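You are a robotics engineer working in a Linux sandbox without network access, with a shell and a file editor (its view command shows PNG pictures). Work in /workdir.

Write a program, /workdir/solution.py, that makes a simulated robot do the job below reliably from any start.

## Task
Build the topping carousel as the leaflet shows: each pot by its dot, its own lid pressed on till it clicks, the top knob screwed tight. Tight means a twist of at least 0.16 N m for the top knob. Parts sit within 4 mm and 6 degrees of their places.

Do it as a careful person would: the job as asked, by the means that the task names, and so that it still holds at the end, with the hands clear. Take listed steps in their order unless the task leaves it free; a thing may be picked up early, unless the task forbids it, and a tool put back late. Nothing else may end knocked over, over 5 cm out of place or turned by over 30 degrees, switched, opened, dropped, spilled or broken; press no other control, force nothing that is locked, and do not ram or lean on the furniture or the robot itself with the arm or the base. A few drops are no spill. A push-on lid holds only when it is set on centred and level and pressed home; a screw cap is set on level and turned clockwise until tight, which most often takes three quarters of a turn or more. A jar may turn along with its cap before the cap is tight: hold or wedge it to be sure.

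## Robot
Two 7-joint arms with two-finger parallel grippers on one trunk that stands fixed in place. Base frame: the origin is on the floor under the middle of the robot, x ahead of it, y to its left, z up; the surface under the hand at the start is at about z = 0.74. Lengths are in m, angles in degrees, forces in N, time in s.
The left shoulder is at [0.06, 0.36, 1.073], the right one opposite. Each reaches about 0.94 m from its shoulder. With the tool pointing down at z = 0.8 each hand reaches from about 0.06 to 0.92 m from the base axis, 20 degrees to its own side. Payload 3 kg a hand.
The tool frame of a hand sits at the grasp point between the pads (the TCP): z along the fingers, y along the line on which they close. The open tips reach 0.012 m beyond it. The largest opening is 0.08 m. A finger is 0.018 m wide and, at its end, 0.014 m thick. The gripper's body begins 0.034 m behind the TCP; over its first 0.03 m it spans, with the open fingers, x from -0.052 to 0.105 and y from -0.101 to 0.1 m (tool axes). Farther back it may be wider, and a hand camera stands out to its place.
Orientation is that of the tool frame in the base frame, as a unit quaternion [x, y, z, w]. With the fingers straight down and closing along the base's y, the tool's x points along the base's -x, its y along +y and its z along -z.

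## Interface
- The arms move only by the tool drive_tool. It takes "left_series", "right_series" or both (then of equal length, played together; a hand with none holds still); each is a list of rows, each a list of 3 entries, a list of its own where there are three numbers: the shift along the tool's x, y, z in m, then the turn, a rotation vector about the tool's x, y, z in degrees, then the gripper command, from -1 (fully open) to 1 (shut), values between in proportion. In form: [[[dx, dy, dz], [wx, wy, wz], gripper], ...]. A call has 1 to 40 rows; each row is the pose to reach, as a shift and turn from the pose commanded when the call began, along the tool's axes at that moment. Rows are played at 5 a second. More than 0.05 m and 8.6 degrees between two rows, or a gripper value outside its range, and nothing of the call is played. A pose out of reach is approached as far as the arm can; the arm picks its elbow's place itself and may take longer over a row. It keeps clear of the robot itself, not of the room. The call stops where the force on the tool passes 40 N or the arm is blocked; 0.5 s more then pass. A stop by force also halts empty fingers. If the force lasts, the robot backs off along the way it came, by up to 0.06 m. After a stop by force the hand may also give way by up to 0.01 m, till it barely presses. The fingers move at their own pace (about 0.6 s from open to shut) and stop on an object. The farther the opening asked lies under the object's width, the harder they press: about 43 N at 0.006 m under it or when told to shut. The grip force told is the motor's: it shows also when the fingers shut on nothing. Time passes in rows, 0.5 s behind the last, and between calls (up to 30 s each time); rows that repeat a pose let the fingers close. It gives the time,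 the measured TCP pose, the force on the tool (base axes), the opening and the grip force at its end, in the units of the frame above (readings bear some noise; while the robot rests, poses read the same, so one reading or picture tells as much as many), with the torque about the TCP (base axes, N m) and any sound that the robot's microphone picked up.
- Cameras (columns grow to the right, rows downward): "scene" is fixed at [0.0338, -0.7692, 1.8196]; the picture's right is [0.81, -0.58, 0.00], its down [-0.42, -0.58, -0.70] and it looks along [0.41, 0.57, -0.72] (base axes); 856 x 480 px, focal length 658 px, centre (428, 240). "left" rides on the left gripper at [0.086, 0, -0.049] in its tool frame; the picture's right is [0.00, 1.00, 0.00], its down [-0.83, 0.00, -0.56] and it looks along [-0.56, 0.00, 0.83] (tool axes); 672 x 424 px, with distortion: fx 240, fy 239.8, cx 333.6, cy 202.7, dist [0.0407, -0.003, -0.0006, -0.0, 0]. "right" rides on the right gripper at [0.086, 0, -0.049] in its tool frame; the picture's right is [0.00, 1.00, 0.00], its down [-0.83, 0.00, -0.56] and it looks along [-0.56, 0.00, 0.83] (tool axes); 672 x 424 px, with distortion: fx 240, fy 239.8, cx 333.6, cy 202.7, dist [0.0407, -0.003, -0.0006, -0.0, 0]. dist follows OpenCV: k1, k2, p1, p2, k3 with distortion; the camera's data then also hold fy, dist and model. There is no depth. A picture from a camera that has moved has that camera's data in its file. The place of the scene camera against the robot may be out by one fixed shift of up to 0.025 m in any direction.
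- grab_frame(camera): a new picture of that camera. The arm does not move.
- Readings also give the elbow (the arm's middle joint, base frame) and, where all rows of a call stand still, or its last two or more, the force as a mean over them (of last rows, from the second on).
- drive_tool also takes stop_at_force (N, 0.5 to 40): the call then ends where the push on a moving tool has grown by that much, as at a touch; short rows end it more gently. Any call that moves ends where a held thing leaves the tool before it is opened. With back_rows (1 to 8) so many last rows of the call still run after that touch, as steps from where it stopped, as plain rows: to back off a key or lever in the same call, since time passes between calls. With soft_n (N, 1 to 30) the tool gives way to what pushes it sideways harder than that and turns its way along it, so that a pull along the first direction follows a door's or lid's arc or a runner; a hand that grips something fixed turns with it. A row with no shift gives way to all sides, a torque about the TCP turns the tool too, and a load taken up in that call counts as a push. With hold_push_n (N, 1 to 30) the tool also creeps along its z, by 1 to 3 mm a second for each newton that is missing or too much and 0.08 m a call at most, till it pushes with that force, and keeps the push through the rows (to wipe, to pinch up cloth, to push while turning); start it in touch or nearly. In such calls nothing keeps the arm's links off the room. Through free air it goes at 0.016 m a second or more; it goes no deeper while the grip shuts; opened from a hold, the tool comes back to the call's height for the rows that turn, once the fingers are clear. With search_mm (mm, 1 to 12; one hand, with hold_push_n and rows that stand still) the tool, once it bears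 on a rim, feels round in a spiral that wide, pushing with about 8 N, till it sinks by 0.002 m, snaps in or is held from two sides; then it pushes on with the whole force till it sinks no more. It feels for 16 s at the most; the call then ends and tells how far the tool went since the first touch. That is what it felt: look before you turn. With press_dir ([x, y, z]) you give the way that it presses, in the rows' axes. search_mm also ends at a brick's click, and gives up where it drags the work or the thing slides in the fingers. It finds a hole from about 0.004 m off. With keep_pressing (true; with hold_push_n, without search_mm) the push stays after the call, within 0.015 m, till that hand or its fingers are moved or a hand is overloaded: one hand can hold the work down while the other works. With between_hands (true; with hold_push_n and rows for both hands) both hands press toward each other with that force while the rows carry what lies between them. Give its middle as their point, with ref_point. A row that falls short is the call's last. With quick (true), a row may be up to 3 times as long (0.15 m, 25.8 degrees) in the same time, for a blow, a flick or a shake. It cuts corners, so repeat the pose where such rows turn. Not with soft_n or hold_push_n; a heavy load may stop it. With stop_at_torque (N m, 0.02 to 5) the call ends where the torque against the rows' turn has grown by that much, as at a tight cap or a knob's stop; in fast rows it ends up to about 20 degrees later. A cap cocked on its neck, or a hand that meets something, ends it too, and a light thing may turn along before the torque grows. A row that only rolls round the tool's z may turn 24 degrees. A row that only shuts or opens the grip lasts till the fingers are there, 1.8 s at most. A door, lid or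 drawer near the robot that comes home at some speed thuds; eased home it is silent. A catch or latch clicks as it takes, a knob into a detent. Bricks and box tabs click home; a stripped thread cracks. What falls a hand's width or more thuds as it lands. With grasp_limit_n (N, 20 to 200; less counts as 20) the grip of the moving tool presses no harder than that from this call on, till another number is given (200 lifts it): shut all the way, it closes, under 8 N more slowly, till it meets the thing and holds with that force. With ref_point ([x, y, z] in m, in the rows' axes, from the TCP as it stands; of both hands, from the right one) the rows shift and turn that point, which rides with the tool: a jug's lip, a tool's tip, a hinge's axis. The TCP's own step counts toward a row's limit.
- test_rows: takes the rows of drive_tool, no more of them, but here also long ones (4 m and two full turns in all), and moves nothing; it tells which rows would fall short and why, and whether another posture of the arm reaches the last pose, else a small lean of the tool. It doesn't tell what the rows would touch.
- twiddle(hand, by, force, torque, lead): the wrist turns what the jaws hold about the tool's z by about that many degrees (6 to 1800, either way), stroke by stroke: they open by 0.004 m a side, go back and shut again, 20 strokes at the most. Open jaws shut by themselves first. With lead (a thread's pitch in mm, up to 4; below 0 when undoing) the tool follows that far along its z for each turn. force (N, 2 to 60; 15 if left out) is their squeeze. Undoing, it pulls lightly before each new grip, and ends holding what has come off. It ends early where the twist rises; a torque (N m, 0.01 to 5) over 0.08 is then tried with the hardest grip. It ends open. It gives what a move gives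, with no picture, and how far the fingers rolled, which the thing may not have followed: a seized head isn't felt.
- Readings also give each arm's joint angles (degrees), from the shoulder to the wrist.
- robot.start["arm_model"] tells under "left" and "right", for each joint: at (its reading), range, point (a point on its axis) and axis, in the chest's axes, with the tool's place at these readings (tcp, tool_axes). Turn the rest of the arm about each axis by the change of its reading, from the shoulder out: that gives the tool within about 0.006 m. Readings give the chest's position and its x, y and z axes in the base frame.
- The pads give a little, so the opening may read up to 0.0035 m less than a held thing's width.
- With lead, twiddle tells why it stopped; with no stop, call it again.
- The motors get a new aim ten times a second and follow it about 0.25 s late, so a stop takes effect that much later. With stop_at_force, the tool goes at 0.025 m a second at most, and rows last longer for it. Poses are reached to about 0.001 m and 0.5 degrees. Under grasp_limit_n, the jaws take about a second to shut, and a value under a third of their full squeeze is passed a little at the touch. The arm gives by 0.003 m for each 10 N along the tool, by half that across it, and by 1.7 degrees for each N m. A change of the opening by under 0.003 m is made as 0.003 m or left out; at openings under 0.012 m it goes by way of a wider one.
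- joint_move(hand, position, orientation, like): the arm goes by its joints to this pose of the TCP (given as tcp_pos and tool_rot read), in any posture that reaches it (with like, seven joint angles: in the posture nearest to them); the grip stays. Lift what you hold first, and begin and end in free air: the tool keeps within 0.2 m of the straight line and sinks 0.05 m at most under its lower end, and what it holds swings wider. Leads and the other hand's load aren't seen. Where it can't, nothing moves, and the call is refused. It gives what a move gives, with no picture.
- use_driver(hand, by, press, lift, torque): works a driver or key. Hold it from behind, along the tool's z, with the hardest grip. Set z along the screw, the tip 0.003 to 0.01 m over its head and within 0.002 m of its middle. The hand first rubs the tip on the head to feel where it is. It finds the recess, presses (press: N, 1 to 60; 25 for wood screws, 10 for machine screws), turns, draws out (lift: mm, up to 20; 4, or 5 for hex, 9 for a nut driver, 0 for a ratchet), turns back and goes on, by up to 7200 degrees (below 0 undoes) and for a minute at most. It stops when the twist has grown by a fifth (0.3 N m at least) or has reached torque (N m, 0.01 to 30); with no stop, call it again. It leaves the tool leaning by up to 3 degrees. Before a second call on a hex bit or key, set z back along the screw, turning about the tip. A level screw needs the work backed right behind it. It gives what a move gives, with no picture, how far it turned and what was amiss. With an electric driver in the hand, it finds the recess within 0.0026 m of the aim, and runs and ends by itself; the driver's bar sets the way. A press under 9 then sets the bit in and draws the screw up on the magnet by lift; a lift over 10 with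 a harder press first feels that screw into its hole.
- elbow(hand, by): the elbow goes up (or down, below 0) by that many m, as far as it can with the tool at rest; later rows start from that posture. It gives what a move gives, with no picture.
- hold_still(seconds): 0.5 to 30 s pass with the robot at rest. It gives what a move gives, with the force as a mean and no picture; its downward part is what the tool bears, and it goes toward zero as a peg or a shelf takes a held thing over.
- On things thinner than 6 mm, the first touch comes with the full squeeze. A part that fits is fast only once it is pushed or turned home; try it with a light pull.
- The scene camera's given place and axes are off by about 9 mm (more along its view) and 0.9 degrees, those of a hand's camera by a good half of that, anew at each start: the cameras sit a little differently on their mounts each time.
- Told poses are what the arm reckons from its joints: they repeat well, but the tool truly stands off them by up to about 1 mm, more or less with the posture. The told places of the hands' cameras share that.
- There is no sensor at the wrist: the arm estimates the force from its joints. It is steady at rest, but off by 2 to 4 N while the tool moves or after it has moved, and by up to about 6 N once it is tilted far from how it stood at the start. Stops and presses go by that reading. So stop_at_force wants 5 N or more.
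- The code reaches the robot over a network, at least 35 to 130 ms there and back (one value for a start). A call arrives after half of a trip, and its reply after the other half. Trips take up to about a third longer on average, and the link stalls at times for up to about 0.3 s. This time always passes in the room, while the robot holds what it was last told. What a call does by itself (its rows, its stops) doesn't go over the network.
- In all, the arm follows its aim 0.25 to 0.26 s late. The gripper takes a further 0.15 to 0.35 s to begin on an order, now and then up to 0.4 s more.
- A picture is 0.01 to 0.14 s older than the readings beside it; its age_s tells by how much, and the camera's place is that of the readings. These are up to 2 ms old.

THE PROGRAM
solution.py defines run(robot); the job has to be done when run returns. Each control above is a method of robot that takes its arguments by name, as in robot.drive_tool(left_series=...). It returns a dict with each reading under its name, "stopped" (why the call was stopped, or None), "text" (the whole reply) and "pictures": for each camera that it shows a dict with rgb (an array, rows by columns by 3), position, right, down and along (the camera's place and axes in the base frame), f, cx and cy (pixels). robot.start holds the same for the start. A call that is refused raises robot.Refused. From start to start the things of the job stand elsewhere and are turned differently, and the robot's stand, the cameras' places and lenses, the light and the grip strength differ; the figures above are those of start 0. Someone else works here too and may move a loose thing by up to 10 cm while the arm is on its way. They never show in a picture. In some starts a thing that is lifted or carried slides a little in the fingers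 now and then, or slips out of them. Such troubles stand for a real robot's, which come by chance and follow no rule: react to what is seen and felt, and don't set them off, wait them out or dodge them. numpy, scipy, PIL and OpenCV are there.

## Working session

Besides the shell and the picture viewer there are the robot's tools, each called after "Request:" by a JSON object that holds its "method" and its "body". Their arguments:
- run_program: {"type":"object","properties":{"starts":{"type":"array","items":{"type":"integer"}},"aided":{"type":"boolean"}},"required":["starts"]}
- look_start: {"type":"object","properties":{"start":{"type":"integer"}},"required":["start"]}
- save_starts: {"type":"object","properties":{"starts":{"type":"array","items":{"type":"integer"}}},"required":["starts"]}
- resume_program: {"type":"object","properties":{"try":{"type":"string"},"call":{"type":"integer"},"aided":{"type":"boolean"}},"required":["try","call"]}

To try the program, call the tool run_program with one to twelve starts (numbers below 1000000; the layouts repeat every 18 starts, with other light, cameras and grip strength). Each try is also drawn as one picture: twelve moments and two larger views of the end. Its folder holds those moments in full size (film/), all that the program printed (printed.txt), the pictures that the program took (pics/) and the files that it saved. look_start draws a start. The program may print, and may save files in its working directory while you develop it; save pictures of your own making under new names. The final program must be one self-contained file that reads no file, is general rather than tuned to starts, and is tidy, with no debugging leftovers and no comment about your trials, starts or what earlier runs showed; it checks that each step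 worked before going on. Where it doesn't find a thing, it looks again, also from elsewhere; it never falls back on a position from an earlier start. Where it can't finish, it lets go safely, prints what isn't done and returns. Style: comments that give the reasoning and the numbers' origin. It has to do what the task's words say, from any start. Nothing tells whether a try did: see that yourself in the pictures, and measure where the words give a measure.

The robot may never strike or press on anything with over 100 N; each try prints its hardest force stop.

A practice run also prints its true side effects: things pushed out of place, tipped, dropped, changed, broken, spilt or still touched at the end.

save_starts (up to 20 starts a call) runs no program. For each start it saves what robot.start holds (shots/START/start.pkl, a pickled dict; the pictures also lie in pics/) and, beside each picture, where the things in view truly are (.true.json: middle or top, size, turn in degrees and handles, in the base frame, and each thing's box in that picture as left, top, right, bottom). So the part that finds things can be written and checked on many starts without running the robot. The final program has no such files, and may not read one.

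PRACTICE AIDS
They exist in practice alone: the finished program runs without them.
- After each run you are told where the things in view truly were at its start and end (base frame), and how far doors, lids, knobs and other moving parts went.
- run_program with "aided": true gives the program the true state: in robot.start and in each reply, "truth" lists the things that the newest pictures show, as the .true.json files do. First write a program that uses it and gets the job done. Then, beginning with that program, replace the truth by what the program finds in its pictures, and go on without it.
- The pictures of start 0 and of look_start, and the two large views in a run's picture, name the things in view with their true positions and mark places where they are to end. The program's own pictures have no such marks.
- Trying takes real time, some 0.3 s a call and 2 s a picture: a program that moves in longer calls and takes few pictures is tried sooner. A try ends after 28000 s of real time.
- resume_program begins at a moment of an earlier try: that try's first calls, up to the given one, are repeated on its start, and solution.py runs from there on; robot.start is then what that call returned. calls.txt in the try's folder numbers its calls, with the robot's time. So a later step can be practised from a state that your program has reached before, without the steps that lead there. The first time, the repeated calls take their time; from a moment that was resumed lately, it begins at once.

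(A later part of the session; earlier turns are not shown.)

View /workdir/runs/002_start1/pics/000_scene.png

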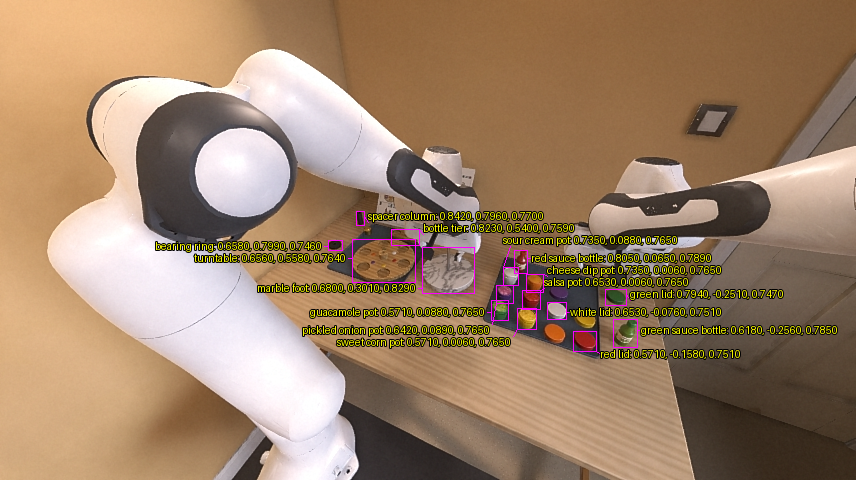

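```bash
cd /workdir; mkdir -p dev; cat > dev/survey.py <<'E'
import pickle,json,numpy as np,cv2
for cam in ['scene','left','right']:
    ims=[]
    for s in range(18):
        d=pickle.load(open(f'shots/{s}/start.pkl','rb'))
        if cam not in d['pictures']: print(s,'no',cam); im=np.zeros((10,10,3),np.uint8)
        else: im=d['pictures'][cam]['rgb'][:,:,::-1]
        im=cv2.resize(im,(640,380),interpolation=cv2.INTER_AREA).copy()
        cv2.putText(im,str(s),(5,25),0,1,(0,255,0),2)
        ims.append(im)
    for k in range(2):
        cv2.imwrite(f'dev/{cam}{k}.png',np.vstack([np.hstack(ims[k*9+i*3:k*9+i*3+3]) for i in range(3)]))
for s in range(18):
    d=pickle.load(open(f'shots/{s}/start.pkl','rb'))
    print('---',s,d['left_tcp_pos'],d['right_tcp_pos'],d['chest position'],d['left_tool_rot'], d.get('head pan, tilt'))
    for c,p in d['pictures'].items(): print('  ',c,p['position'],p['along'],p['f'],p['rgb'].shape,p.get('dist'))
    T={}
    for c in d['pictures']:
        for t in json.load(open(f'shots/{s}/pics/000_{c}.true.json'))['things']: T[t['name']]=t
    print('  ','; '.join(f"{n} {t['centre']} {t['yaw']:.0f}" + (f" tilt{t['tilt']}" if t['tilt'] else '') for n,t in T.items()))
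E
python3 dev/survey.py
```

```text
--- 0 [0.5255, 0.2297, 1.0778] [0.5709, -0.3238, 1.0318] [-0.0002, 0.0001, 1.0729] [0.0, 1.0, 0.001, -0.001] None
   scene [ 0.0338 -0.7692  1.8196] [ 0.4086  0.5669 -0.7153] 658.0 (480, 856, 3) None
   right [ 0.4856 -0.3234  1.0797] [ 0.5617 -0.0023 -0.8273] 240.0 (424, 672, 3) [ 0.0407 -0.003  -0.0006 -0.      0.    ]
   left [0.4395 0.2292 1.127 ] [ 5.611e-01 -3.000e-04 -8.278e-01] 240.0 (424, 672, 3) [ 0.0407 -0.003  -0.0006 -0.      0.    ]
   marble foot [0.622, 0.129, 0.829] 70; bearing ring [0.766, 0.548, 0.75] -90; turntable [0.606, 0.408, 0.764] -90; salsa pot [0.603, -0.144, 0.765] -90; sour cream pot [0.747, -0.064, 0.765] 23; guacamole pot [0.521, -0.062, 0.765] -90; cheese dip pot [0.685, -0.144, 0.765] -90; pickled onion pot [0.602, -0.049, 0.765] 31; sweet corn pot [0.521, -0.144, 0.765] -90; spacer column [0.406, 0.632, 0.77] -39; bottle tier [0.773, 0.39, 0.759] -90; red sauce bottle [0.833, 0.039, 0.785] -138; green sauce bottle [0.934, -0.163, 0.785] -77; red lid [0.589, -0.446, 0.747] -128; white lid [0.603, -0.226, 0.751] -90; green lid [0.738, -0.401, 0.747] -67
--- 1 [0.5131, 0.2629, 0.9865] [0.5862, -0.1315, 0.994] [-0.0001, 0.0002, 1.0729] [0.0, 1.0, 0.0, 0.0] [23.2, 36.5]
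   scene [-0.056   0.0464  1.5071] [ 0.7384  0.3172 -0.5952] 289.4 (480, 856, 3) None
   right [ 0.4999 -0.1323  1.0418] [ 5.637e-01  3.000e-04 -8.260e-01] 240.0 (424, 672, 3) [ 0.0407 -0.003  -0.0006 -0.      0.    ]
   left [0.4272 0.2629 1.0357] [ 5.625e-01  3.000e-04 -8.268e-01] 240.0 (424, 672, 3) [ 0.0407 -0.003  -0.0006 -0.      0.    ]
   marble foot [0.68, 0.301, 0.829] -93; bearing ring [0.658, 0.799, 0.746] 100; turntable [0.656, 0.558, 0.764] -90; salsa pot [0.653, 0.006, 0.765] -90; sour cream pot [0.735, 0.088, 0.765] -90; guacamole pot [0.571, 0.088, 0.765] -90; cheese dip pot [0.735, 0.006, 0.765] -90; pickled onion pot [0.642, 0.089, 0.765] -168; sweet corn pot [0.571, 0.006, 0.765] -90; spacer column [0.842, 0.796, 0.77] 137; bottle tier [0.823, 0.54, 0.759] -90; red sauce bottle [0.805, 0.065, 0.789] 134; green sauce bottle [0.618, -0.256, 0.785] 40; red lid [0.571, -0.158, 0.751] -90; white lid [0.653, -0.076, 0.751] -90; green lid [0.794, -0.251, 0.747] 154
--- 2 [0.5914, 0.1715, 1.0431] [0.5423, -0.3275, 0.9923] [0.0001, 0.0001, 1.073] [0.0, 1.0, 0.0, 0.0] None
   scene [0.0805 0.1078 2.2066] [ 0.3778  0.0057 -0.9259] 659.4 (480, 856, 3) None
   right [ 0.4565 -0.3281  1.0398] [ 5.637e-01  3.000e-04 -8.261e-01] 240.0 (424, 672, 3) [ 0.0407 -0.003  -0.0006 -0.      0.    ]
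   left [0.5052 0.1715 1.0923] [ 5.622e-01  2.000e-04 -8.270e-01] 240.0 (424, 672, 3) [ 0.0407 -0.003  -0.0006 -0.      0.    ]
   marble foot [0.647, 0.12, 0.829] -76; bearing ring [0.766, 0.661, 0.746] 144; turntable [0.606, 0.408, 0.764] -90; salsa pot [0.603, -0.144, 0.765] -90; sour cream pot [0.685, -0.062, 0.765] -90; guacamole pot [0.349, -0.012, 0.761] 93; cheese dip pot [0.685, -0.144, 0.765] -90; pickled onion pot [0.603, -0.062, 0.765] -90; sweet corn pot [0.521, -0.144, 0.765] -90; spacer column [0.33, 0.249, 0.77] 54; bottle tier [0.773, 0.39, 0.759] -90; red sauce bottle [0.855, 0.055, 0.785] 113; green sauce bottle [0.901, -0.033, 0.785] -45; red lid [0.446, -0.426, 0.747] -71; white lid [0.603, -0.226, 0.751] -90; green lid [0.743, -0.314, 0.751] -120
--- 3 [0.5466, 0.2404, 1.0367] [0.5651, -0.2369, 0.9869] [-0.0001, -0.0001, 1.0731] [-0.002, 1.0, 0.0, 0.0] None
   scene [0.3652 0.391  1.8922] [ 0.2    -0.1967 -0.9599] 490.1 (480, 856, 3) None
   right [ 0.4784 -0.2371  1.0344] [ 0.5616 -0.0016 -0.8273] 240.0 (424, 672, 3) [ 0.0407 -0.003  -0.0006 -0.      0.    ]
   left [0.4608 0.2402 1.0858] [ 5.618e-01 -6.000e-04 -8.273e-01] 240.0 (424, 672, 3) [ 0.0407 -0.003  -0.0006 -0.      0.    ]
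   marble foot [0.622, 0.141, 0.829] -159; bearing ring [0.546, 0.661, 0.746] -24; turntable [0.606, 0.408, 0.764] -90; salsa pot [0.603, -0.144, 0.765] -90; sour cream pot [0.685, -0.046, 0.765] -27; guacamole pot [0.405, -0.107, 0.761] 116; cheese dip pot [0.685, -0.144, 0.765] -90; pickled onion pot [0.595, -0.053, 0.765] -107; sweet corn pot [0.521, -0.144, 0.765] -90; spacer column [0.397, 0.276, 0.77] 85; bottle tier [0.773, 0.39, 0.759] -90; red sauce bottle [0.779, -0.328, 0.789] -128; green sauce bottle [0.89, 0.042, 0.785] -79; red lid [0.521, -0.308, 0.751] -90; white lid [0.603, -0.226, 0.751] -90; green lid [0.685, -0.308, 0.751] -90
--- 4 [0.4803, 0.0726, 0.9998] [0.5342, -0.4335, 1.076] [0.0001, -0.0001, 1.073] [-0.001, 1.0, 0.0, -0.001] None
   scene [0.3157 0.1271 1.9104] [ 0.2867 -0.0687 -0.9556] 540.9 (480, 856, 3) None
   right [ 0.4473 -0.4335  1.1236] [ 5.635e-01 -5.000e-04 -8.261e-01] 240.0 (424, 672, 3) [ 0.0407 -0.003  -0.0006 -0.      0.    ]
   left [0.3943 0.0727 1.0493] [ 5.624e-01  6.000e-04 -8.269e-01] 240.0 (424, 672, 3) [ 0.0407 -0.003  -0.0006 -0.      0.    ]
   marble foot [0.632, -0.001, 0.829] -91; bearing ring [0.571, 0.583, 0.746] -179; turntable [0.594, 0.288, 0.764] -87; salsa pot [0.603, -0.244, 0.765] -90; sour cream pot [0.71, -0.168, 0.765] -86; guacamole pot [0.521, -0.162, 0.765] -90; cheese dip pot [0.685, -0.244, 0.765] -90; pickled onion pot [0.603, -0.162, 0.765] -90; sweet corn pot [0.438, -0.185, 0.761] -77; spacer column [0.707, 0.597, 0.77] -87; bottle tier [0.762, 0.279, 0.759] -87; red sauce bottle [0.926, -0.226, 0.785] 46; green sauce bottle [0.916, -0.147, 0.785] 89; red lid [0.539, -0.514, 0.747] -56; white lid [0.603, -0.326, 0.751] -90; green lid [0.658, -0.507, 0.747] 161
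--- 5 [0.5794, 0.3312, 1.0879] [0.4824, -0.0522, 1.0401] [0.0001, 0.0001, 1.073] [0.0, 1.0, 0.001, 0.0] None
   scene [0.1626 0.8542 1.6982] [ 0.3696 -0.4171 -0.8303] 556.8 (480, 856, 3) None
   right [ 0.3958 -0.0517  1.0876] [ 5.624e-01 -7.000e-04 -8.268e-01] 240.0 (424, 672, 3) [ 0.0407 -0.003  -0.0006 -0.      0.    ]
   left [0.4937 0.3314 1.1369] [ 0.5622  0.0012 -0.827 ] 240.0 (424, 672, 3) [ 0.0407 -0.003  -0.0006 -0.      0.    ]
   marble foot [0.613, 0.324, 0.829] 160; bearing ring [0.715, 0.874, 0.746] 90; turntable [0.606, 0.608, 0.764] -90; salsa pot [0.603, 0.056, 0.765] -90; sour cream pot [0.704, 0.128, 0.765] 105; guacamole pot [0.411, 0.139, 0.761] -154; cheese dip pot [0.685, 0.056, 0.765] -90; pickled onion pot [0.59, 0.153, 0.765] -67; sweet corn pot [0.521, 0.056, 0.765] -90; spacer column [0.536, 0.847, 0.77] -41; bottle tier [0.773, 0.59, 0.759] -90; red sauce bottle [0.78, 0.228, 0.785] 65; green sauce bottle [0.867, 0.039, 0.785] 170; red lid [0.554, -0.224, 0.747] -92; white lid [0.603, -0.026, 0.751] -90; green lid [0.685, -0.108, 0.751] -90
--- 6 [0.5614, 0.3428, 1.0732] [0.5186, -0.078, 0.9914] [0.0001, -0.0001, 1.0731] [-0.001, 1.0, 0.0, 0.0] None
   scene [0.0845 0.7625 1.6341] [ 0.5031 -0.4092 -0.7612] 586.5 (480, 856, 3) None
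   right [ 0.4329 -0.0776  1.0394] [ 0.5618  0.0016 -0.8273] 240.0 (424, 672, 3) [ 0.0407 -0.003  -0.0006 -0.      0.    ]
   left [0.4755 0.3424 1.1223] [ 5.612e-01  4.000e-04 -8.276e-01] 240.0 (424, 672, 3) [ 0.0407 -0.003  -0.0006 -0.      0.    ]
   marble foot [0.668, 0.275, 0.829] 17; bearing ring [0.814, 0.694, 0.75] -92; turntable [0.649, 0.56, 0.764] -92; salsa pot [0.653, 0.006, 0.765] -90; sour cream pot [0.778, 0.1, 0.765] 150; guacamole pot [0.571, 0.088, 0.765] -90; cheese dip pot [0.735, 0.006, 0.765] -90; pickled onion pot [0.653, 0.088, 0.765] -90; sweet corn pot [0.571, 0.006, 0.765] -90; spacer column [0.605, 0.83, 0.77] -86; bottle tier [0.815, 0.536, 0.759] -92; red sauce bottle [0.631, -0.139, 0.789] -178; green sauce bottle [0.871, 0.212, 0.785] -59; red lid [0.571, -0.158, 0.751] -90; white lid [0.653, -0.076, 0.751] -90; green lid [0.814, -0.161, 0.751] 98
--- 7 [0.4681, 0.3279, 1.0275] [0.5427, -0.1091, 1.0244] [0.0001, 0.0001, 1.0729] [-0.001, 1.0, 0.0, 0.0] None
   scene [0.3173 0.4405 1.9299] [ 0.2122 -0.0602 -0.9754] 646.1 (480, 856, 3) None
   right [ 0.457  -0.1091  1.0721] [ 0.5622 -0.0009 -0.8271] 240.0 (424, 672, 3) [ 0.0407 -0.003  -0.0006 -0.      0.    ]
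   left [0.3819 0.3276 1.0765] [ 5.621e-01  8.000e-04 -8.271e-01] 240.0 (424, 672, 3) [ 0.0407 -0.003  -0.0006 -0.      0.    ]
   marble foot [0.599, 0.333, 0.829] 15; bearing ring [0.563, 0.881, 0.746] -6; turntable [0.606, 0.608, 0.764] -90; salsa pot [0.597, 0.061, 0.765] -91; sour cream pot [0.68, 0.142, 0.765] -91; guacamole pot [0.5, 0.155, 0.765] -76; cheese dip pot [0.679, 0.06, 0.765] -91; pickled onion pot [0.598, 0.143, 0.765] -91; sweet corn pot [0.515, 0.062, 0.765] -91; spacer column [0.369, 0.796, 0.77] -62; bottle tier [0.773, 0.59, 0.759] -90; red sauce bottle [0.776, 0.121, 0.789] 117; green sauce bottle [0.776, 0.229, 0.785] 135; red lid [0.513, -0.102, 0.751] -91; white lid [0.596, -0.021, 0.751] -91; green lid [0.763, -0.186, 0.747] 154
--- 8 [0.4761, 0.3163, 1.0837] [0.6253, -0.1698, 1.0915] [0.0, 0.0001, 1.0732] [0.0, 1.0, 0.0, 0.0] None
   scene [ 0.0808 -0.5339  1.3007] [ 0.5952  0.6345 -0.4931] 587.9 (480, 856, 3) None
   right [ 0.5406 -0.1697  1.1382] [ 5.623e-01  6.000e-04 -8.269e-01] 240.0 (424, 672, 3) [ 0.0407 -0.003  -0.0006 -0.      0.    ]
   left [0.3898 0.3163 1.1328] [ 5.628e-01  4.000e-04 -8.265e-01] 240.0 (424, 672, 3) [ 0.0407 -0.003  -0.0006 -0.      0.    ]
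   marble foot [0.682, 0.302, 0.829] -89; bearing ring [0.644, 0.838, 0.746] -174; turntable [0.656, 0.558, 0.764] -90; salsa pot [0.653, 0.006, 0.765] -90; sour cream pot [0.746, 0.103, 0.765] -143; guacamole pot [0.408, 0.163, 0.761] 165; cheese dip pot [0.735, 0.006, 0.765] -90; pickled onion pot [0.653, 0.088, 0.765] -90; sweet corn pot [0.571, 0.006, 0.765] -90; spacer column [0.468, 0.695, 0.77] -168; bottle tier [0.823, 0.54, 0.759] -90; red sauce bottle [0.53, 0.275, 0.785] -27; green sauce bottle [0.913, 0.203, 0.785] 117; red lid [0.59, -0.297, 0.747] -50; white lid [0.653, -0.076, 0.751] -90; green lid [0.735, -0.158, 0.751] -90
--- 9 [0.5065, 0.2248, 1.0668] [0.5189, -0.1972, 1.0389] [0.0001, -0.0001, 1.0728] [0.0, 1.0, 0.0, 0.0] None
   scene [0.1679 0.7361 1.6692] [ 0.4181 -0.4404 -0.7945] 471.0 (480, 856, 3) None
   right [ 0.4322 -0.1975  1.0864] [ 5.644e-01  6.000e-04 -8.256e-01] 240.0 (424, 672, 3) [ 0.0407 -0.003  -0.0006 -0.      0.    ]
   left [0.4205 0.2249 1.116 ] [ 0.5632  0.0013 -0.8263] 240.0 (424, 672, 3) [ 0.0407 -0.003  -0.0006 -0.      0.    ]
   marble foot [0.619, 0.252, 0.829] -90; bearing ring [0.766, 0.648, 0.75] -90; turntable [0.606, 0.508, 0.764] -90; salsa pot [0.603, -0.044, 0.765] -90; sour cream pot [0.685, 0.038, 0.765] -90; guacamole pot [0.521, 0.038, 0.765] -90; cheese dip pot [0.685, -0.044, 0.765] -90; pickled onion pot [0.603, 0.038, 0.765] -90; sweet corn pot [0.521, -0.044, 0.765] -90; spacer column [0.502, 0.705, 0.77] -61; bottle tier [0.773, 0.49, 0.759] -90; red sauce bottle [0.756, 0.007, 0.789] 22; green sauce bottle [0.88, -0.051, 0.785] 60; red lid [0.66, -0.32, 0.747] -135; white lid [0.603, -0.126, 0.751] -90; green lid [0.768, -0.206, 0.751] 3
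--- 10 [0.5633, 0.356, 1.0181] [0.653, -0.1622, 1.0033] [0.0001, 0.0001, 1.073] [-0.001, 1.0, 0.0, 0.0] None
   scene [0.3844 0.3447 1.9361] [ 0.2066 -0.0947 -0.9738] 659.4 (480, 856, 3) None
   right [ 0.5663 -0.1622  1.0514] [ 5.612e-01  4.000e-04 -8.277e-01] 240.0 (424, 672, 3) [ 0.0407 -0.003  -0.0006 -0.      0.    ]
   left [0.4775 0.3561 1.0675] [ 0.5615  0.0012 -0.8275] 240.0 (424, 672, 3) [ 0.0407 -0.003  -0.0006 -0.      0.    ]
   marble foot [0.644, 0.281, 0.829] -107; bearing ring [0.716, 0.816, 0.746] 51; turntable [0.654, 0.547, 0.764] -90; salsa pot [0.661, 0.009, 0.765] -89; sour cream pot [0.755, 0.1, 0.765] -137; guacamole pot [0.35, 0.158, 0.761] 105; cheese dip pot [0.743, 0.01, 0.765] -89; pickled onion pot [0.66, 0.091, 0.765] -89; sweet corn pot [0.579, 0.008, 0.765] -89; spacer column [0.814, 0.778, 0.77] 143; bottle tier [0.821, 0.528, 0.759] -90; red sauce bottle [0.599, 0.087, 0.789] -1; green sauce bottle [0.587, -0.155, 0.789] 149; red lid [0.551, -0.296, 0.747] 118; white lid [0.661, -0.073, 0.751] -89; green lid [0.744, -0.154, 0.751] -89
--- 11 [0.5927, 0.2471, 1.0341] [0.5734, -0.3033, 0.9939] [0.0, 0.0, 1.0731] [0.0, 1.0, 0.0, 0.0] None
   scene [0.119  0.7088 1.6238] [ 0.471  -0.3647 -0.8032] 638.4 (480, 856, 3) None
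   right [ 0.4876 -0.3023  1.0412] [ 5.633e-01 -4.000e-04 -8.263e-01] 240.0 (424, 672, 3) [ 0.0407 -0.003  -0.0006 -0.      0.    ]
   left [0.507  0.2468 1.0835] [ 5.632e-01  1.000e-04 -8.263e-01] 240.0 (424, 672, 3) [ 0.0407 -0.003  -0.0006 -0.      0.    ]
   marble foot [0.661, 0.179, 0.829] 125; bearing ring [0.55, 0.691, 0.746] -166; turntable [0.606, 0.458, 0.764] -90; salsa pot [0.603, -0.094, 0.765] -90; sour cream pot [0.71, -0.021, 0.765] 115; guacamole pot [0.393, 0.013, 0.761] 4; cheese dip pot [0.685, -0.094, 0.765] -90; pickled onion pot [0.603, -0.012, 0.765] -90; sweet corn pot [0.521, -0.094, 0.765] -90; spacer column [0.736, 0.721, 0.77] 151; bottle tier [0.773, 0.44, 0.759] -90; red sauce bottle [0.772, -0.252, 0.789] -176; green sauce bottle [0.913, -0.091, 0.785] -47; red lid [0.51, -0.356, 0.747] -81; white lid [0.603, -0.176, 0.751] -90; green lid [0.693, -0.261, 0.751] 58
--- 12 [0.5299, 0.1968, 1.048] [0.5033, -0.2433, 1.0588] [0.0, 0.0001, 1.0729] [0.0, 1.0, 0.0, 0.0] None
   scene [0.2045 0.0813 1.9035] [ 0.34    0.0531 -0.9389] 618.3 (480, 856, 3) None
   right [ 0.4168 -0.2428  1.1064] [ 5.623e-01  3.000e-04 -8.269e-01] 240.0 (424, 672, 3) [ 0.0407 -0.003  -0.0006 -0.      0.    ]
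   left [0.4443 0.1967 1.0971] [ 5.624e-01  1.000e-04 -8.269e-01] 240.0 (424, 672, 3) [ 0.0407 -0.003  -0.0006 -0.      0.    ]
   marble foot [0.587, 0.178, 0.829] 41; bearing ring [0.766, 0.598, 0.75] -90; turntable [0.606, 0.458, 0.764] -90; salsa pot [0.603, -0.094, 0.765] -90; sour cream pot [0.683, -0.003, 0.765] 94; guacamole pot [0.384, 0.034, 0.761] -133; cheese dip pot [0.685, -0.094, 0.765] -90; pickled onion pot [0.603, -0.012, 0.765] -90; sweet corn pot [0.521, -0.094, 0.765] -90; spacer column [0.564, 0.678, 0.77] -155; bottle tier [0.773, 0.44, 0.759] -90; red sauce bottle [0.75, 0.009, 0.789] -167; green sauce bottle [0.891, -0.058, 0.785] -25; red lid [0.437, -0.268, 0.747] 44; white lid [0.603, -0.176, 0.751] -90; green lid [0.778, -0.377, 0.747] 139
--- 13 [0.5832, 0.1937, 1.0239] [0.5452, -0.2099, 1.0116] [-0.0001, -0.0001, 1.073] [0.0, 1.0, 0.0, 0.0] None
   scene [0.3843 0.1964 1.9366] [ 0.1996  0.0219 -0.9796] 640.5 (480, 856, 3) None
   right [ 0.4596 -0.2104  1.0594] [ 5.623e-01 -8.000e-04 -8.270e-01] 240.0 (424, 672, 3) [ 0.0407 -0.003  -0.0006 -0.      0.    ]
   left [0.4969 0.1938 1.0729] [ 5.626e-01 -6.000e-04 -8.268e-01] 240.0 (424, 672, 3) [ 0.0407 -0.003  -0.0006 -0.      0.    ]
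   marble foot [0.657, 0.184, 0.829] -70; bearing ring [0.816, 0.598, 0.75] -90; turntable [0.656, 0.458, 0.764] -90; salsa pot [0.653, -0.094, 0.765] -90; sour cream pot [0.746, 0.004, 0.765] -117; guacamole pot [0.382, 0.069, 0.761] -45; cheese dip pot [0.735, -0.094, 0.765] -90; pickled onion pot [0.653, -0.012, 0.765] -90; sweet corn pot [0.571, -0.094, 0.765] -90; spacer column [0.413, 0.531, 0.77] -12; bottle tier [0.823, 0.44, 0.759] -90; red sauce bottle [0.572, -0.027, 0.789] -161; green sauce bottle [0.811, -0.07, 0.789] 123; red lid [0.438, -0.359, 0.747] 178; white lid [0.653, -0.176, 0.751] -90; green lid [0.809, -0.248, 0.751] -90
--- 14 [0.5717, 0.2794, 1.0274] [0.6136, -0.2473, 1.0186] [0.0, -0.0, 1.073] [0.0, 1.0, 0.0, 0.0] None
   scene [-0.0252 -1.0304  2.0742] [ 0.3677  0.64   -0.6747] 659.4 (480, 856, 3) None
   right [ 0.528  -0.2468  1.0666] [ 5.626e-01  3.000e-04 -8.267e-01] 240.0 (424, 672, 3) [ 0.0407 -0.003  -0.0006 -0.      0.    ]
   left [0.4853 0.279  1.0763] [ 5.629e-01  5.000e-04 -8.265e-01] 240.0 (424, 672, 3) [ 0.0407 -0.003  -0.0006 -0.      0.    ]
   marble foot [0.613, 0.236, 0.829] 166; bearing ring [0.572, 0.791, 0.746] -99; turntable [0.606, 0.508, 0.764] -90; salsa pot [0.603, -0.044, 0.765] -90; sour cream pot [0.752, 0.032, 0.765] -86; guacamole pot [0.521, 0.038, 0.765] -90; cheese dip pot [0.685, -0.044, 0.765] -90; pickled onion pot [0.603, 0.038, 0.765] -90; sweet corn pot [0.521, -0.044, 0.765] -90; spacer column [0.403, 0.654, 0.77] -84; bottle tier [0.773, 0.49, 0.759] -90; red sauce bottle [0.876, 0.216, 0.785] -106; green sauce bottle [0.849, 0.013, 0.785] 129; red lid [0.51, -0.216, 0.751] 78; white lid [0.603, -0.126, 0.751] -90; green lid [0.761, -0.318, 0.747] 31
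--- 15 [0.459, 0.24, 1.0576] [0.6128, -0.2185, 1.0037] [0.0001, -0.0, 1.0731] [0.0, 1.0, 0.0, 0.0] None
   scene [0.2281 0.4928 2.229 ] [ 0.2457 -0.2051 -0.9474] 659.4 (480, 856, 3) None
   right [ 0.5275 -0.2188  1.0511] [ 0.5625 -0.0023 -0.8268] 240.0 (424, 672, 3) [ 0.0407 -0.003  -0.0006 -0.      0.    ]
   left [0.3729 0.2402 1.1068] [ 0.5633 -0.0011 -0.8262] 240.0 (424, 672, 3) [ 0.0407 -0.003  -0.0006 -0.      0.    ]
   marble foot [0.667, 0.174, 0.829] -95; bearing ring [0.816, 0.575, 0.75] -95; turntable [0.644, 0.45, 0.764] -95; salsa pot [0.653, -0.094, 0.765] -90; sour cream pot [0.805, -0.016, 0.765] -5; guacamole pot [0.571, -0.012, 0.765] -90; cheese dip pot [0.735, -0.094, 0.765] -90; pickled onion pot [0.653, -0.012, 0.765] -90; sweet corn pot [0.571, -0.094, 0.765] -90; spacer column [0.61, 0.744, 0.77] -32; bottle tier [0.809, 0.417, 0.759] -95; red sauce bottle [0.827, 0.107, 0.785] 145; green sauce bottle [0.43, -0.04, 0.785] -117; red lid [0.392, -0.18, 0.747] -145; white lid [0.653, -0.176, 0.751] -90; green lid [0.734, -0.267, 0.751] -87
--- 16 [0.4678, 0.2705, 0.9981] [0.5454, -0.118, 1.0594] [0.0001, 0.0001, 1.073] [-0.001, 1.0, -0.001, 0.001] None
   scene [0.3518 0.5021 1.8819] [ 0.1862 -0.1896 -0.9641] 447.5 (480, 856, 3) None
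   right [ 0.4599 -0.1174  1.1069] [ 5.617e-01  4.000e-04 -8.273e-01] 240.0 (424, 672, 3) [ 0.0407 -0.003  -0.0006 -0.      0.    ]
   left [0.3818 0.27   1.047 ] [ 5.630e-01  8.000e-04 -8.265e-01] 240.0 (424, 672, 3) [ 0.0407 -0.003  -0.0006 -0.      0.    ]
   marble foot [0.6, 0.233, 0.829] -4; bearing ring [0.778, 0.66, 0.75] -28; turntable [0.606, 0.508, 0.764] -90; salsa pot [0.603, -0.044, 0.765] -90; sour cream pot [0.685, 0.038, 0.765] -90; guacamole pot [0.405, 0.064, 0.761] 96; cheese dip pot [0.685, -0.044, 0.765] -90; pickled onion pot [0.611, 0.03, 0.765] 84; sweet corn pot [0.521, -0.044, 0.765] -90; spacer column [0.443, 0.766, 0.77] 29; bottle tier [0.773, 0.49, 0.759] -90; red sauce bottle [0.748, 0.145, 0.785] 89; green sauce bottle [0.902, 0.098, 0.785] -31; red lid [0.516, -0.335, 0.747] 36; white lid [0.603, -0.126, 0.751] -90; green lid [0.639, -0.318, 0.747] 29
--- 17 [0.5505, 0.2326, 1.0096] [0.5393, -0.2029, 1.0664] [0.0001, -0.0, 1.073] [-0.001, 1.0, 0.0, 0.0] [12.0, 48.2]
   scene [-0.0625  0.0216  1.4844] [ 0.6513  0.1389 -0.746 ] 290.6 (480, 856, 3) None
   right [ 0.4527 -0.2028  1.1144] [ 5.626e-01  3.000e-04 -8.267e-01] 240.0 (424, 672, 3) [ 0.0407 -0.003  -0.0006 -0.      0.    ]
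   left [0.4653 0.2325 1.0581] [ 0.5618  0.001  -0.8273] 240.0 (424, 672, 3) [ 0.0407 -0.003  -0.0006 -0.      0.    ]
   marble foot [0.67, 0.288, 0.829] -76; bearing ring [0.816, 0.698, 0.75] -90; turntable [0.656, 0.558, 0.764] -90; salsa pot [0.653, 0.006, 0.765] -90; sour cream pot [0.735, 0.088, 0.765] -90; guacamole pot [0.571, 0.088, 0.765] -90; cheese dip pot [0.735, 0.006, 0.765] -90; pickled onion pot [0.653, 0.088, 0.765] -90; sweet corn pot [0.571, 0.006, 0.765] -90; spacer column [0.485, 0.477, 0.77] 123; bottle tier [0.823, 0.54, 0.759] -90; red sauce bottle [0.876, 0.171, 0.785] 123; green sauce bottle [0.604, -0.29, 0.785] 55; red lid [0.456, -0.224, 0.747] -27; white lid [0.653, -0.076, 0.751] -90; green lid [0.896, -0.204, 0.747] 71
```

View /workdir/dev/scene0.png

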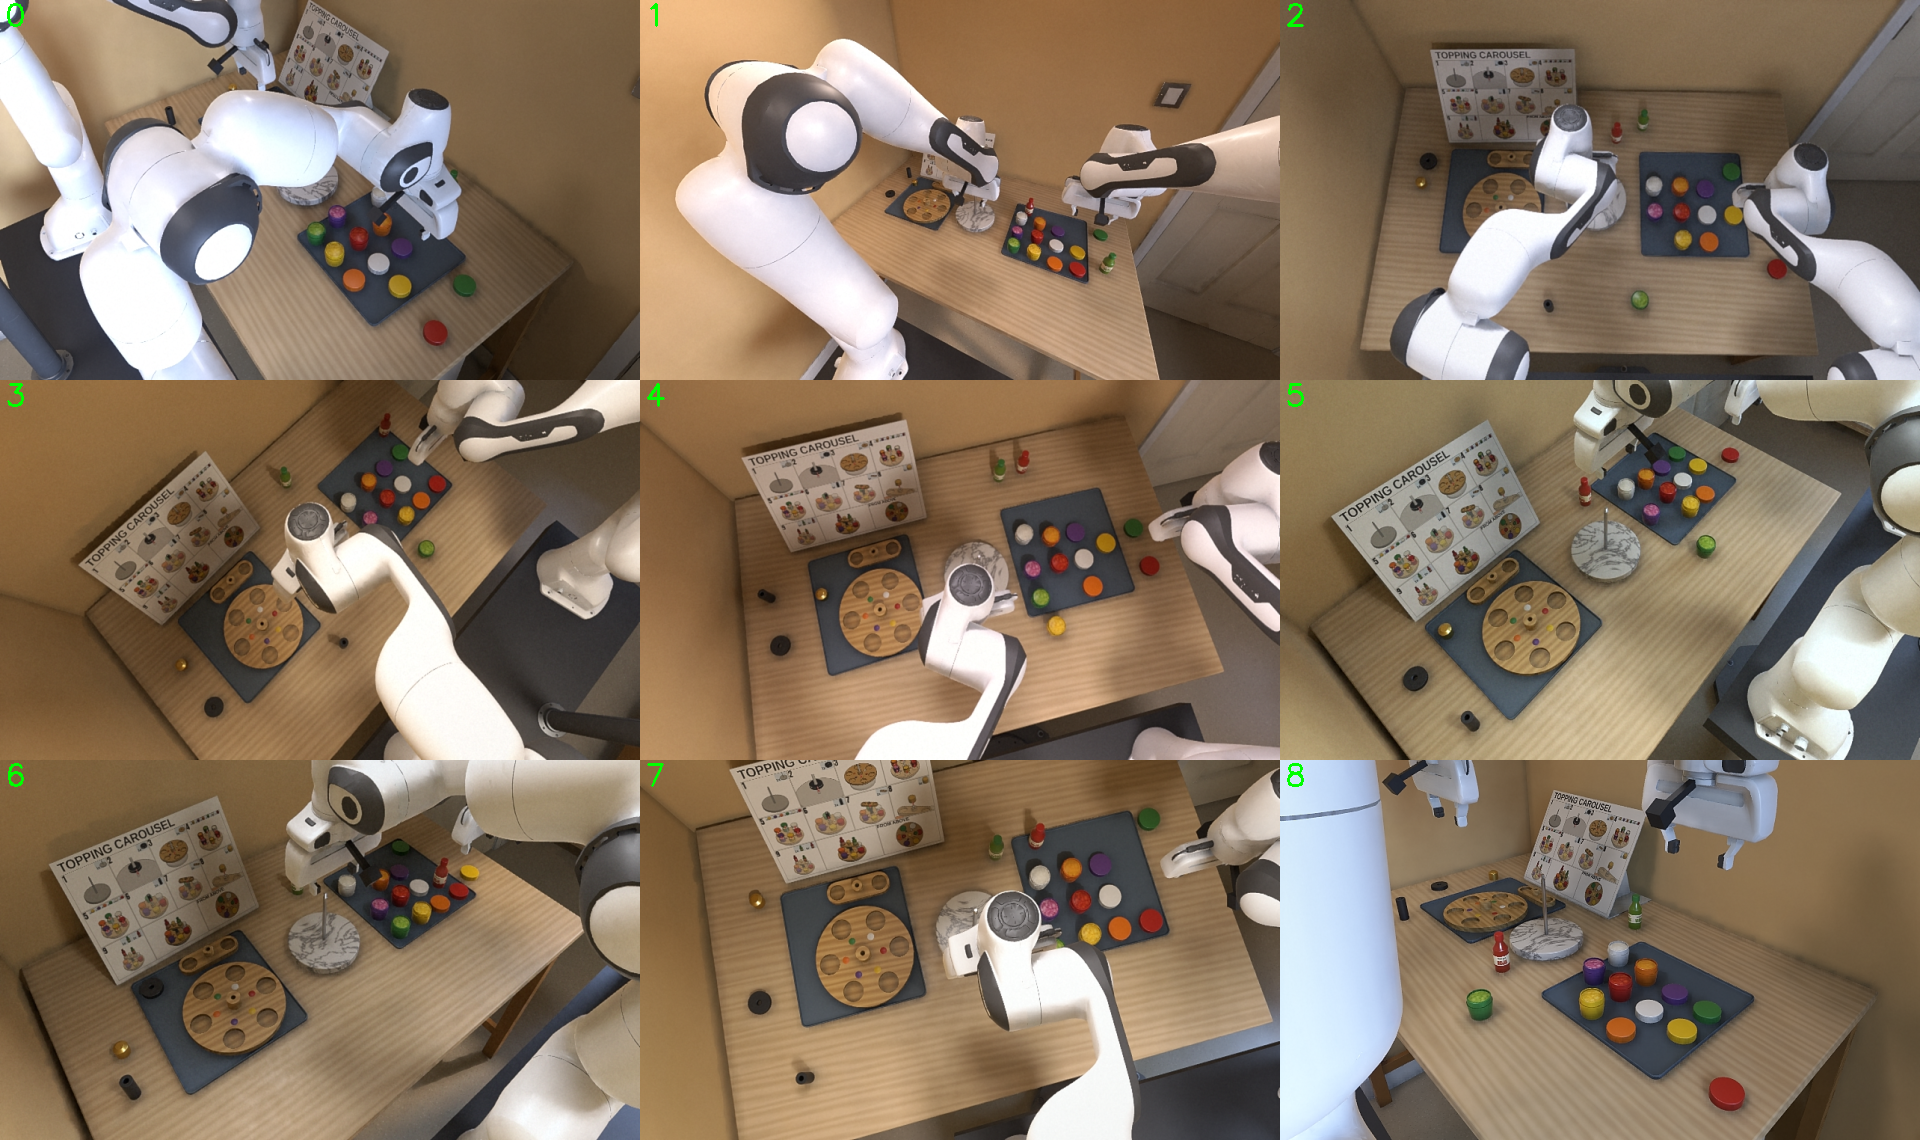

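View /workdir/dev/scene1.png

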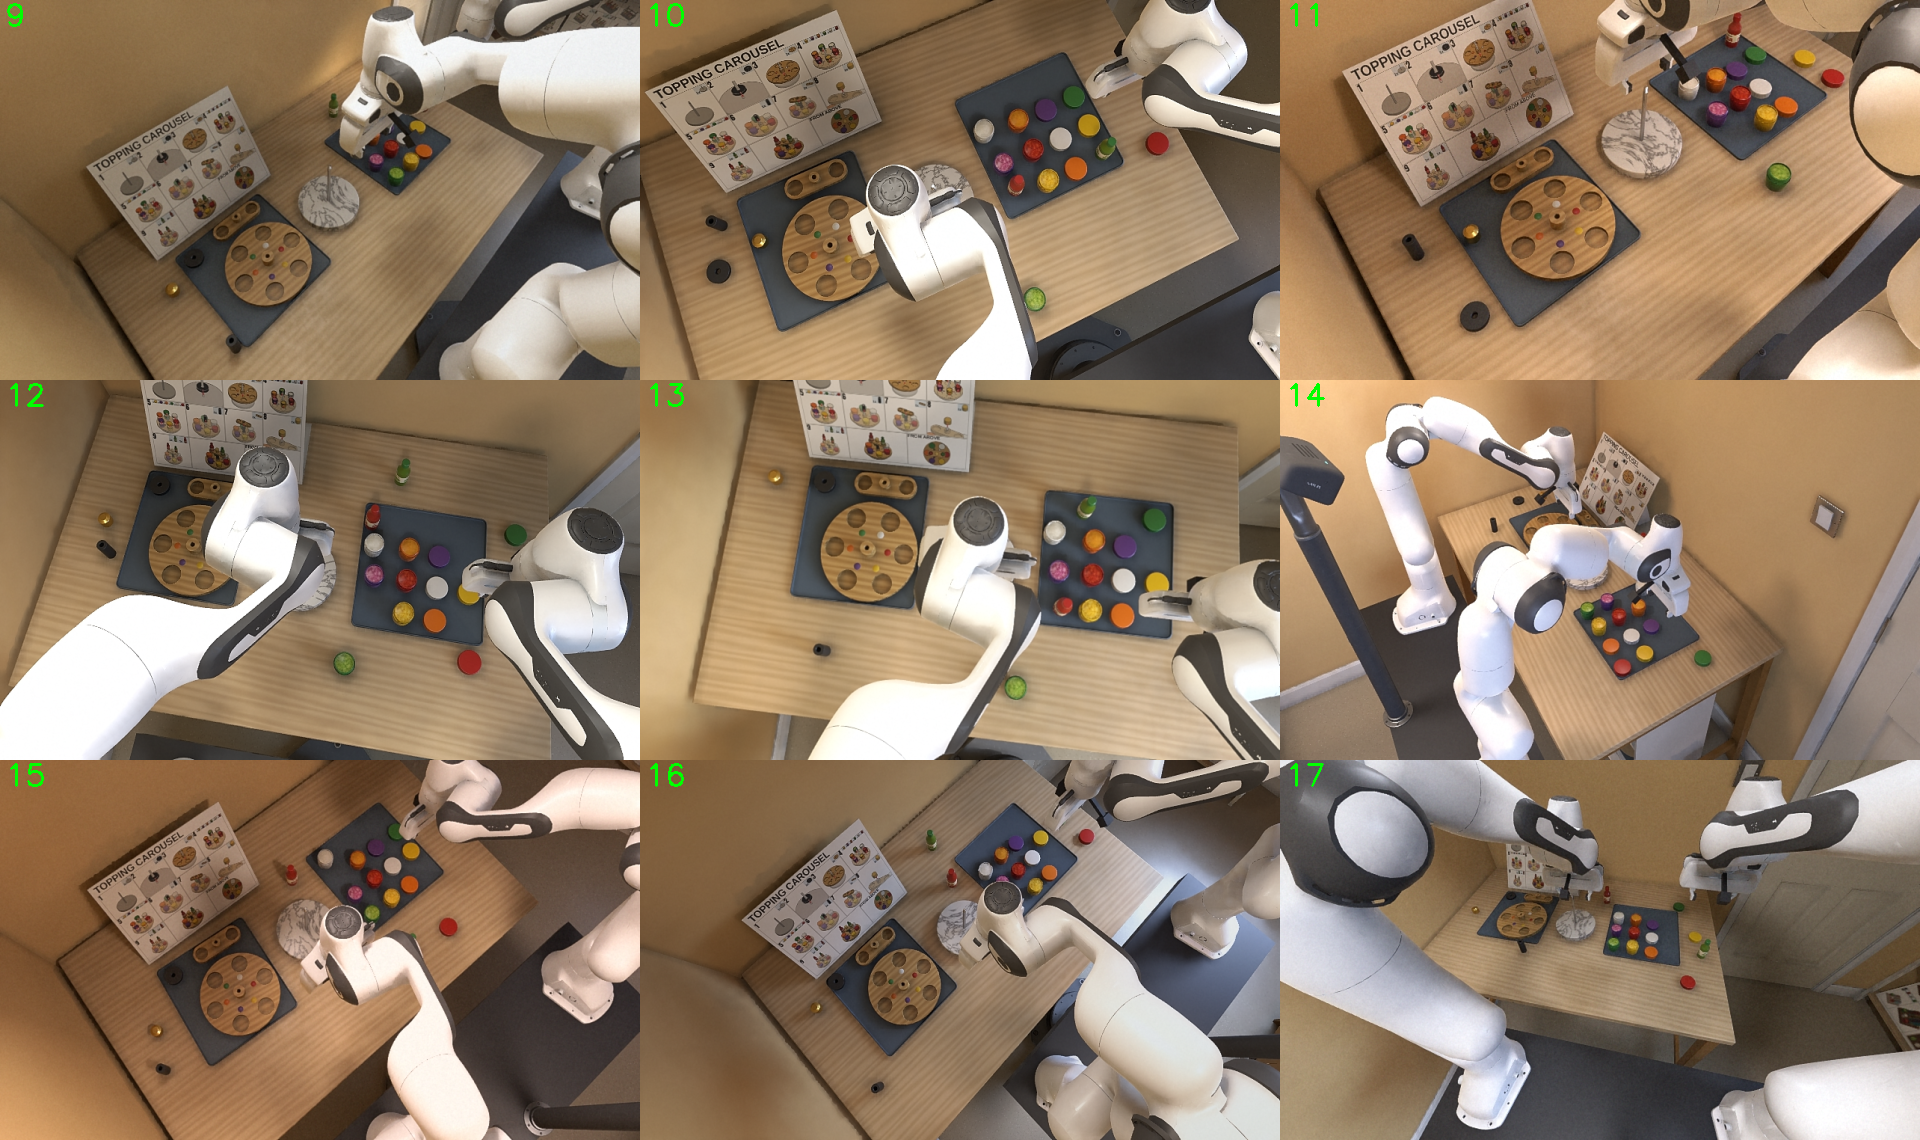

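View /workdir/dev/left0.png

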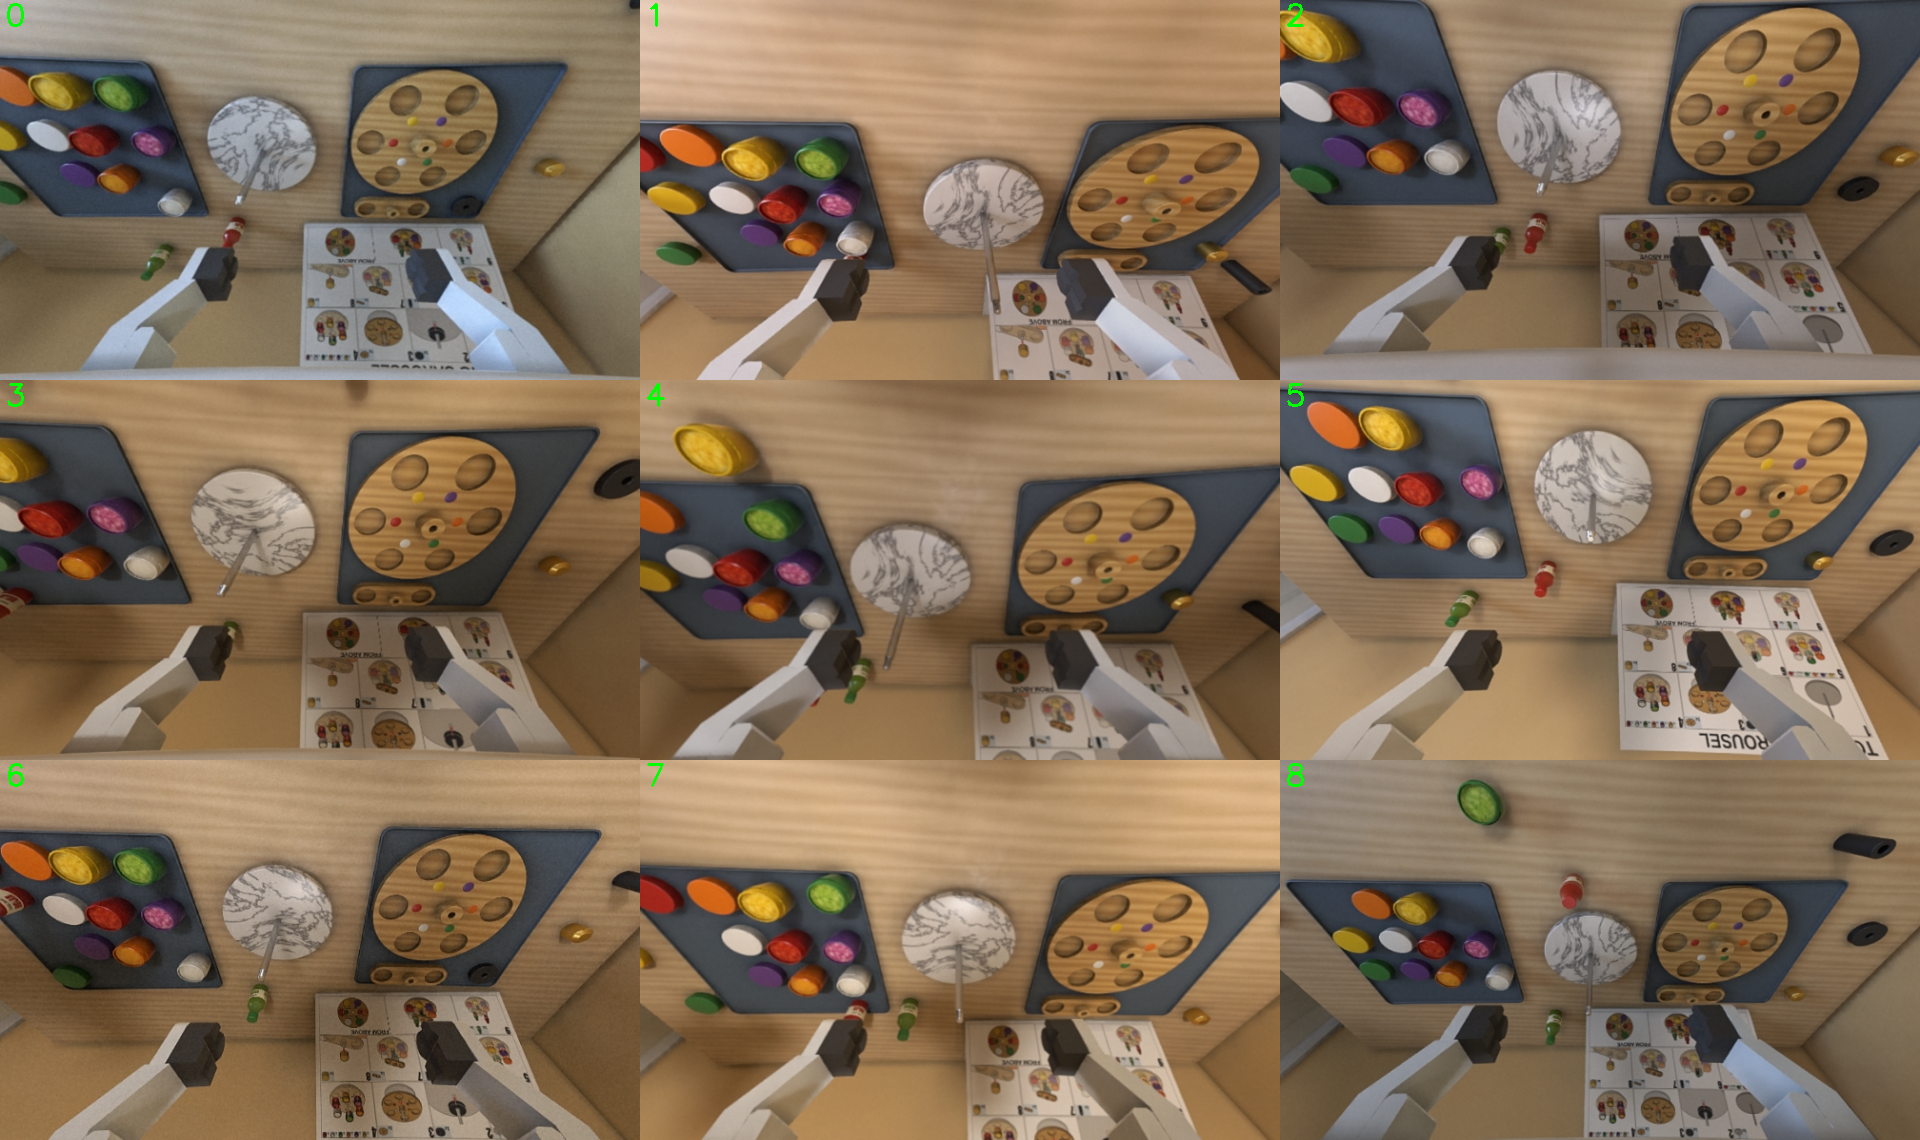

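```bash
cd /workdir; cat > dev/mini.py <<'E'
import numpy as np, cv2, pickle, json
from scipy.spatial.transform import Rotation as Rot
R0=np.diag([-1.,1,-1])
def Rz(d): return Rot.from_euler('z',d,degrees=True).as_matrix()
def Ry(d): return Rot.from_euler('y',d,degrees=True).as_matrix()
def down(yaw=0,pitch=0): return Rz(yaw)@Ry(-pitch)@R0   # pitch>0: fingers lean forward
class Arm:
    def __init__(s,robot,h):
        s.r=robot; s.h=h; s.upd(robot.start); s.g=-1
    def upd(s,d):
        s.d=d; s.p=np.array(d[s.h+'_tcp_pos']); s.R=Rot.from_quat(d[s.h+'_tool_rot']).as_matrix()
    def go(s,p=None,R=None,g=None,step=0.045,hold=0,**kw):
        p=s.p if p is None else np.array(p,float); R=s.R if R is None else R
        if g is not None: s.g=g
        dp=s.R.T@(p-s.p); w=Rot.from_matrix(s.R.T@R).as_rotvec(degrees=True)
        n=max(1,int(np.ceil(max(np.linalg.norm(dp)/step,np.linalg.norm(w)/8))))
        rows=[[(dp*i/n).tolist(),(w*i/n).tolist(),s.g] for i in range(1,n+1)]
        rows+= [rows[-1]]*hold
        d=s.r.drive_tool(**{s.h+'_series':rows},**kw); s.upd(d)
        print(s.h,'go',np.round(p,4),'->',s.p,'t',d['time_s'],'F',d[s.h+'_contact_force'],'w',d[s.h+'_width'],d['stopped'],list(d.get('pictures',{})))
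        return d
    def pic(s):
        return s.r.grab_frame(camera=s.h)
E
cat dev/mini.py > solution.py; cat >> solution.py <<'E'
def run(robot):
    L=Arm(robot,'left'); Rr=Arm(robot,'right')
    print(json.dumps(robot.start.get('truth')))
    d=L.go([0.6,0.38,1.05],down(0,25)); print(d['text']); print(d.keys())
    d=L.pic(); print(d['text'])
    for z in (1.05,0.97):
      for y in (0.5,0.38,0.26):
        L.go([0.80,y,z],down(0,40)); L.pic()
    L.go([0.6,0.4,1.0],down(0,0))
    L.go([0.66,0.408,0.92],down(0,-30)); L.pic()
    L.go([0.52,0.408,0.83],down(0,15)); L.pic()
    L.go([0.6,0.45,0.9],down(0,0))
    L.go([0.766,0.548,0.81],down(0,0)); L.pic()
    L.go([0.76,0.39,0.83],down(0,0)); L.pic()
    L.go([0.66,0.66,0.83],down(0,0)); L.pic()
    L.go([0.40,0.632,0.85],down(0,0)); L.pic()
    L.go([0.45,0.4,1.0],down(0,0))
    L.go([0.52,0.129,0.93],down(0,35)); L.pic()
    L.go([0.58,0.129,0.93],down(0,35)); L.pic()
    L.go([0.5,0.4,1.05],down(0,0))
    Rr.go([0.52,-0.144,0.83],down(0,0)); Rr.pic()
    Rr.go([0.43,-0.18,0.80],down(0,35)); Rr.pic()
    Rr.go([0.6,-0.2,0.9],down(0,0))
    Rr.go([0.85,-0.163,0.83],down(0,35)); Rr.pic()
    print(json.dumps(Rr.d.get('truth')))
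E
```

```text
(no output)
```

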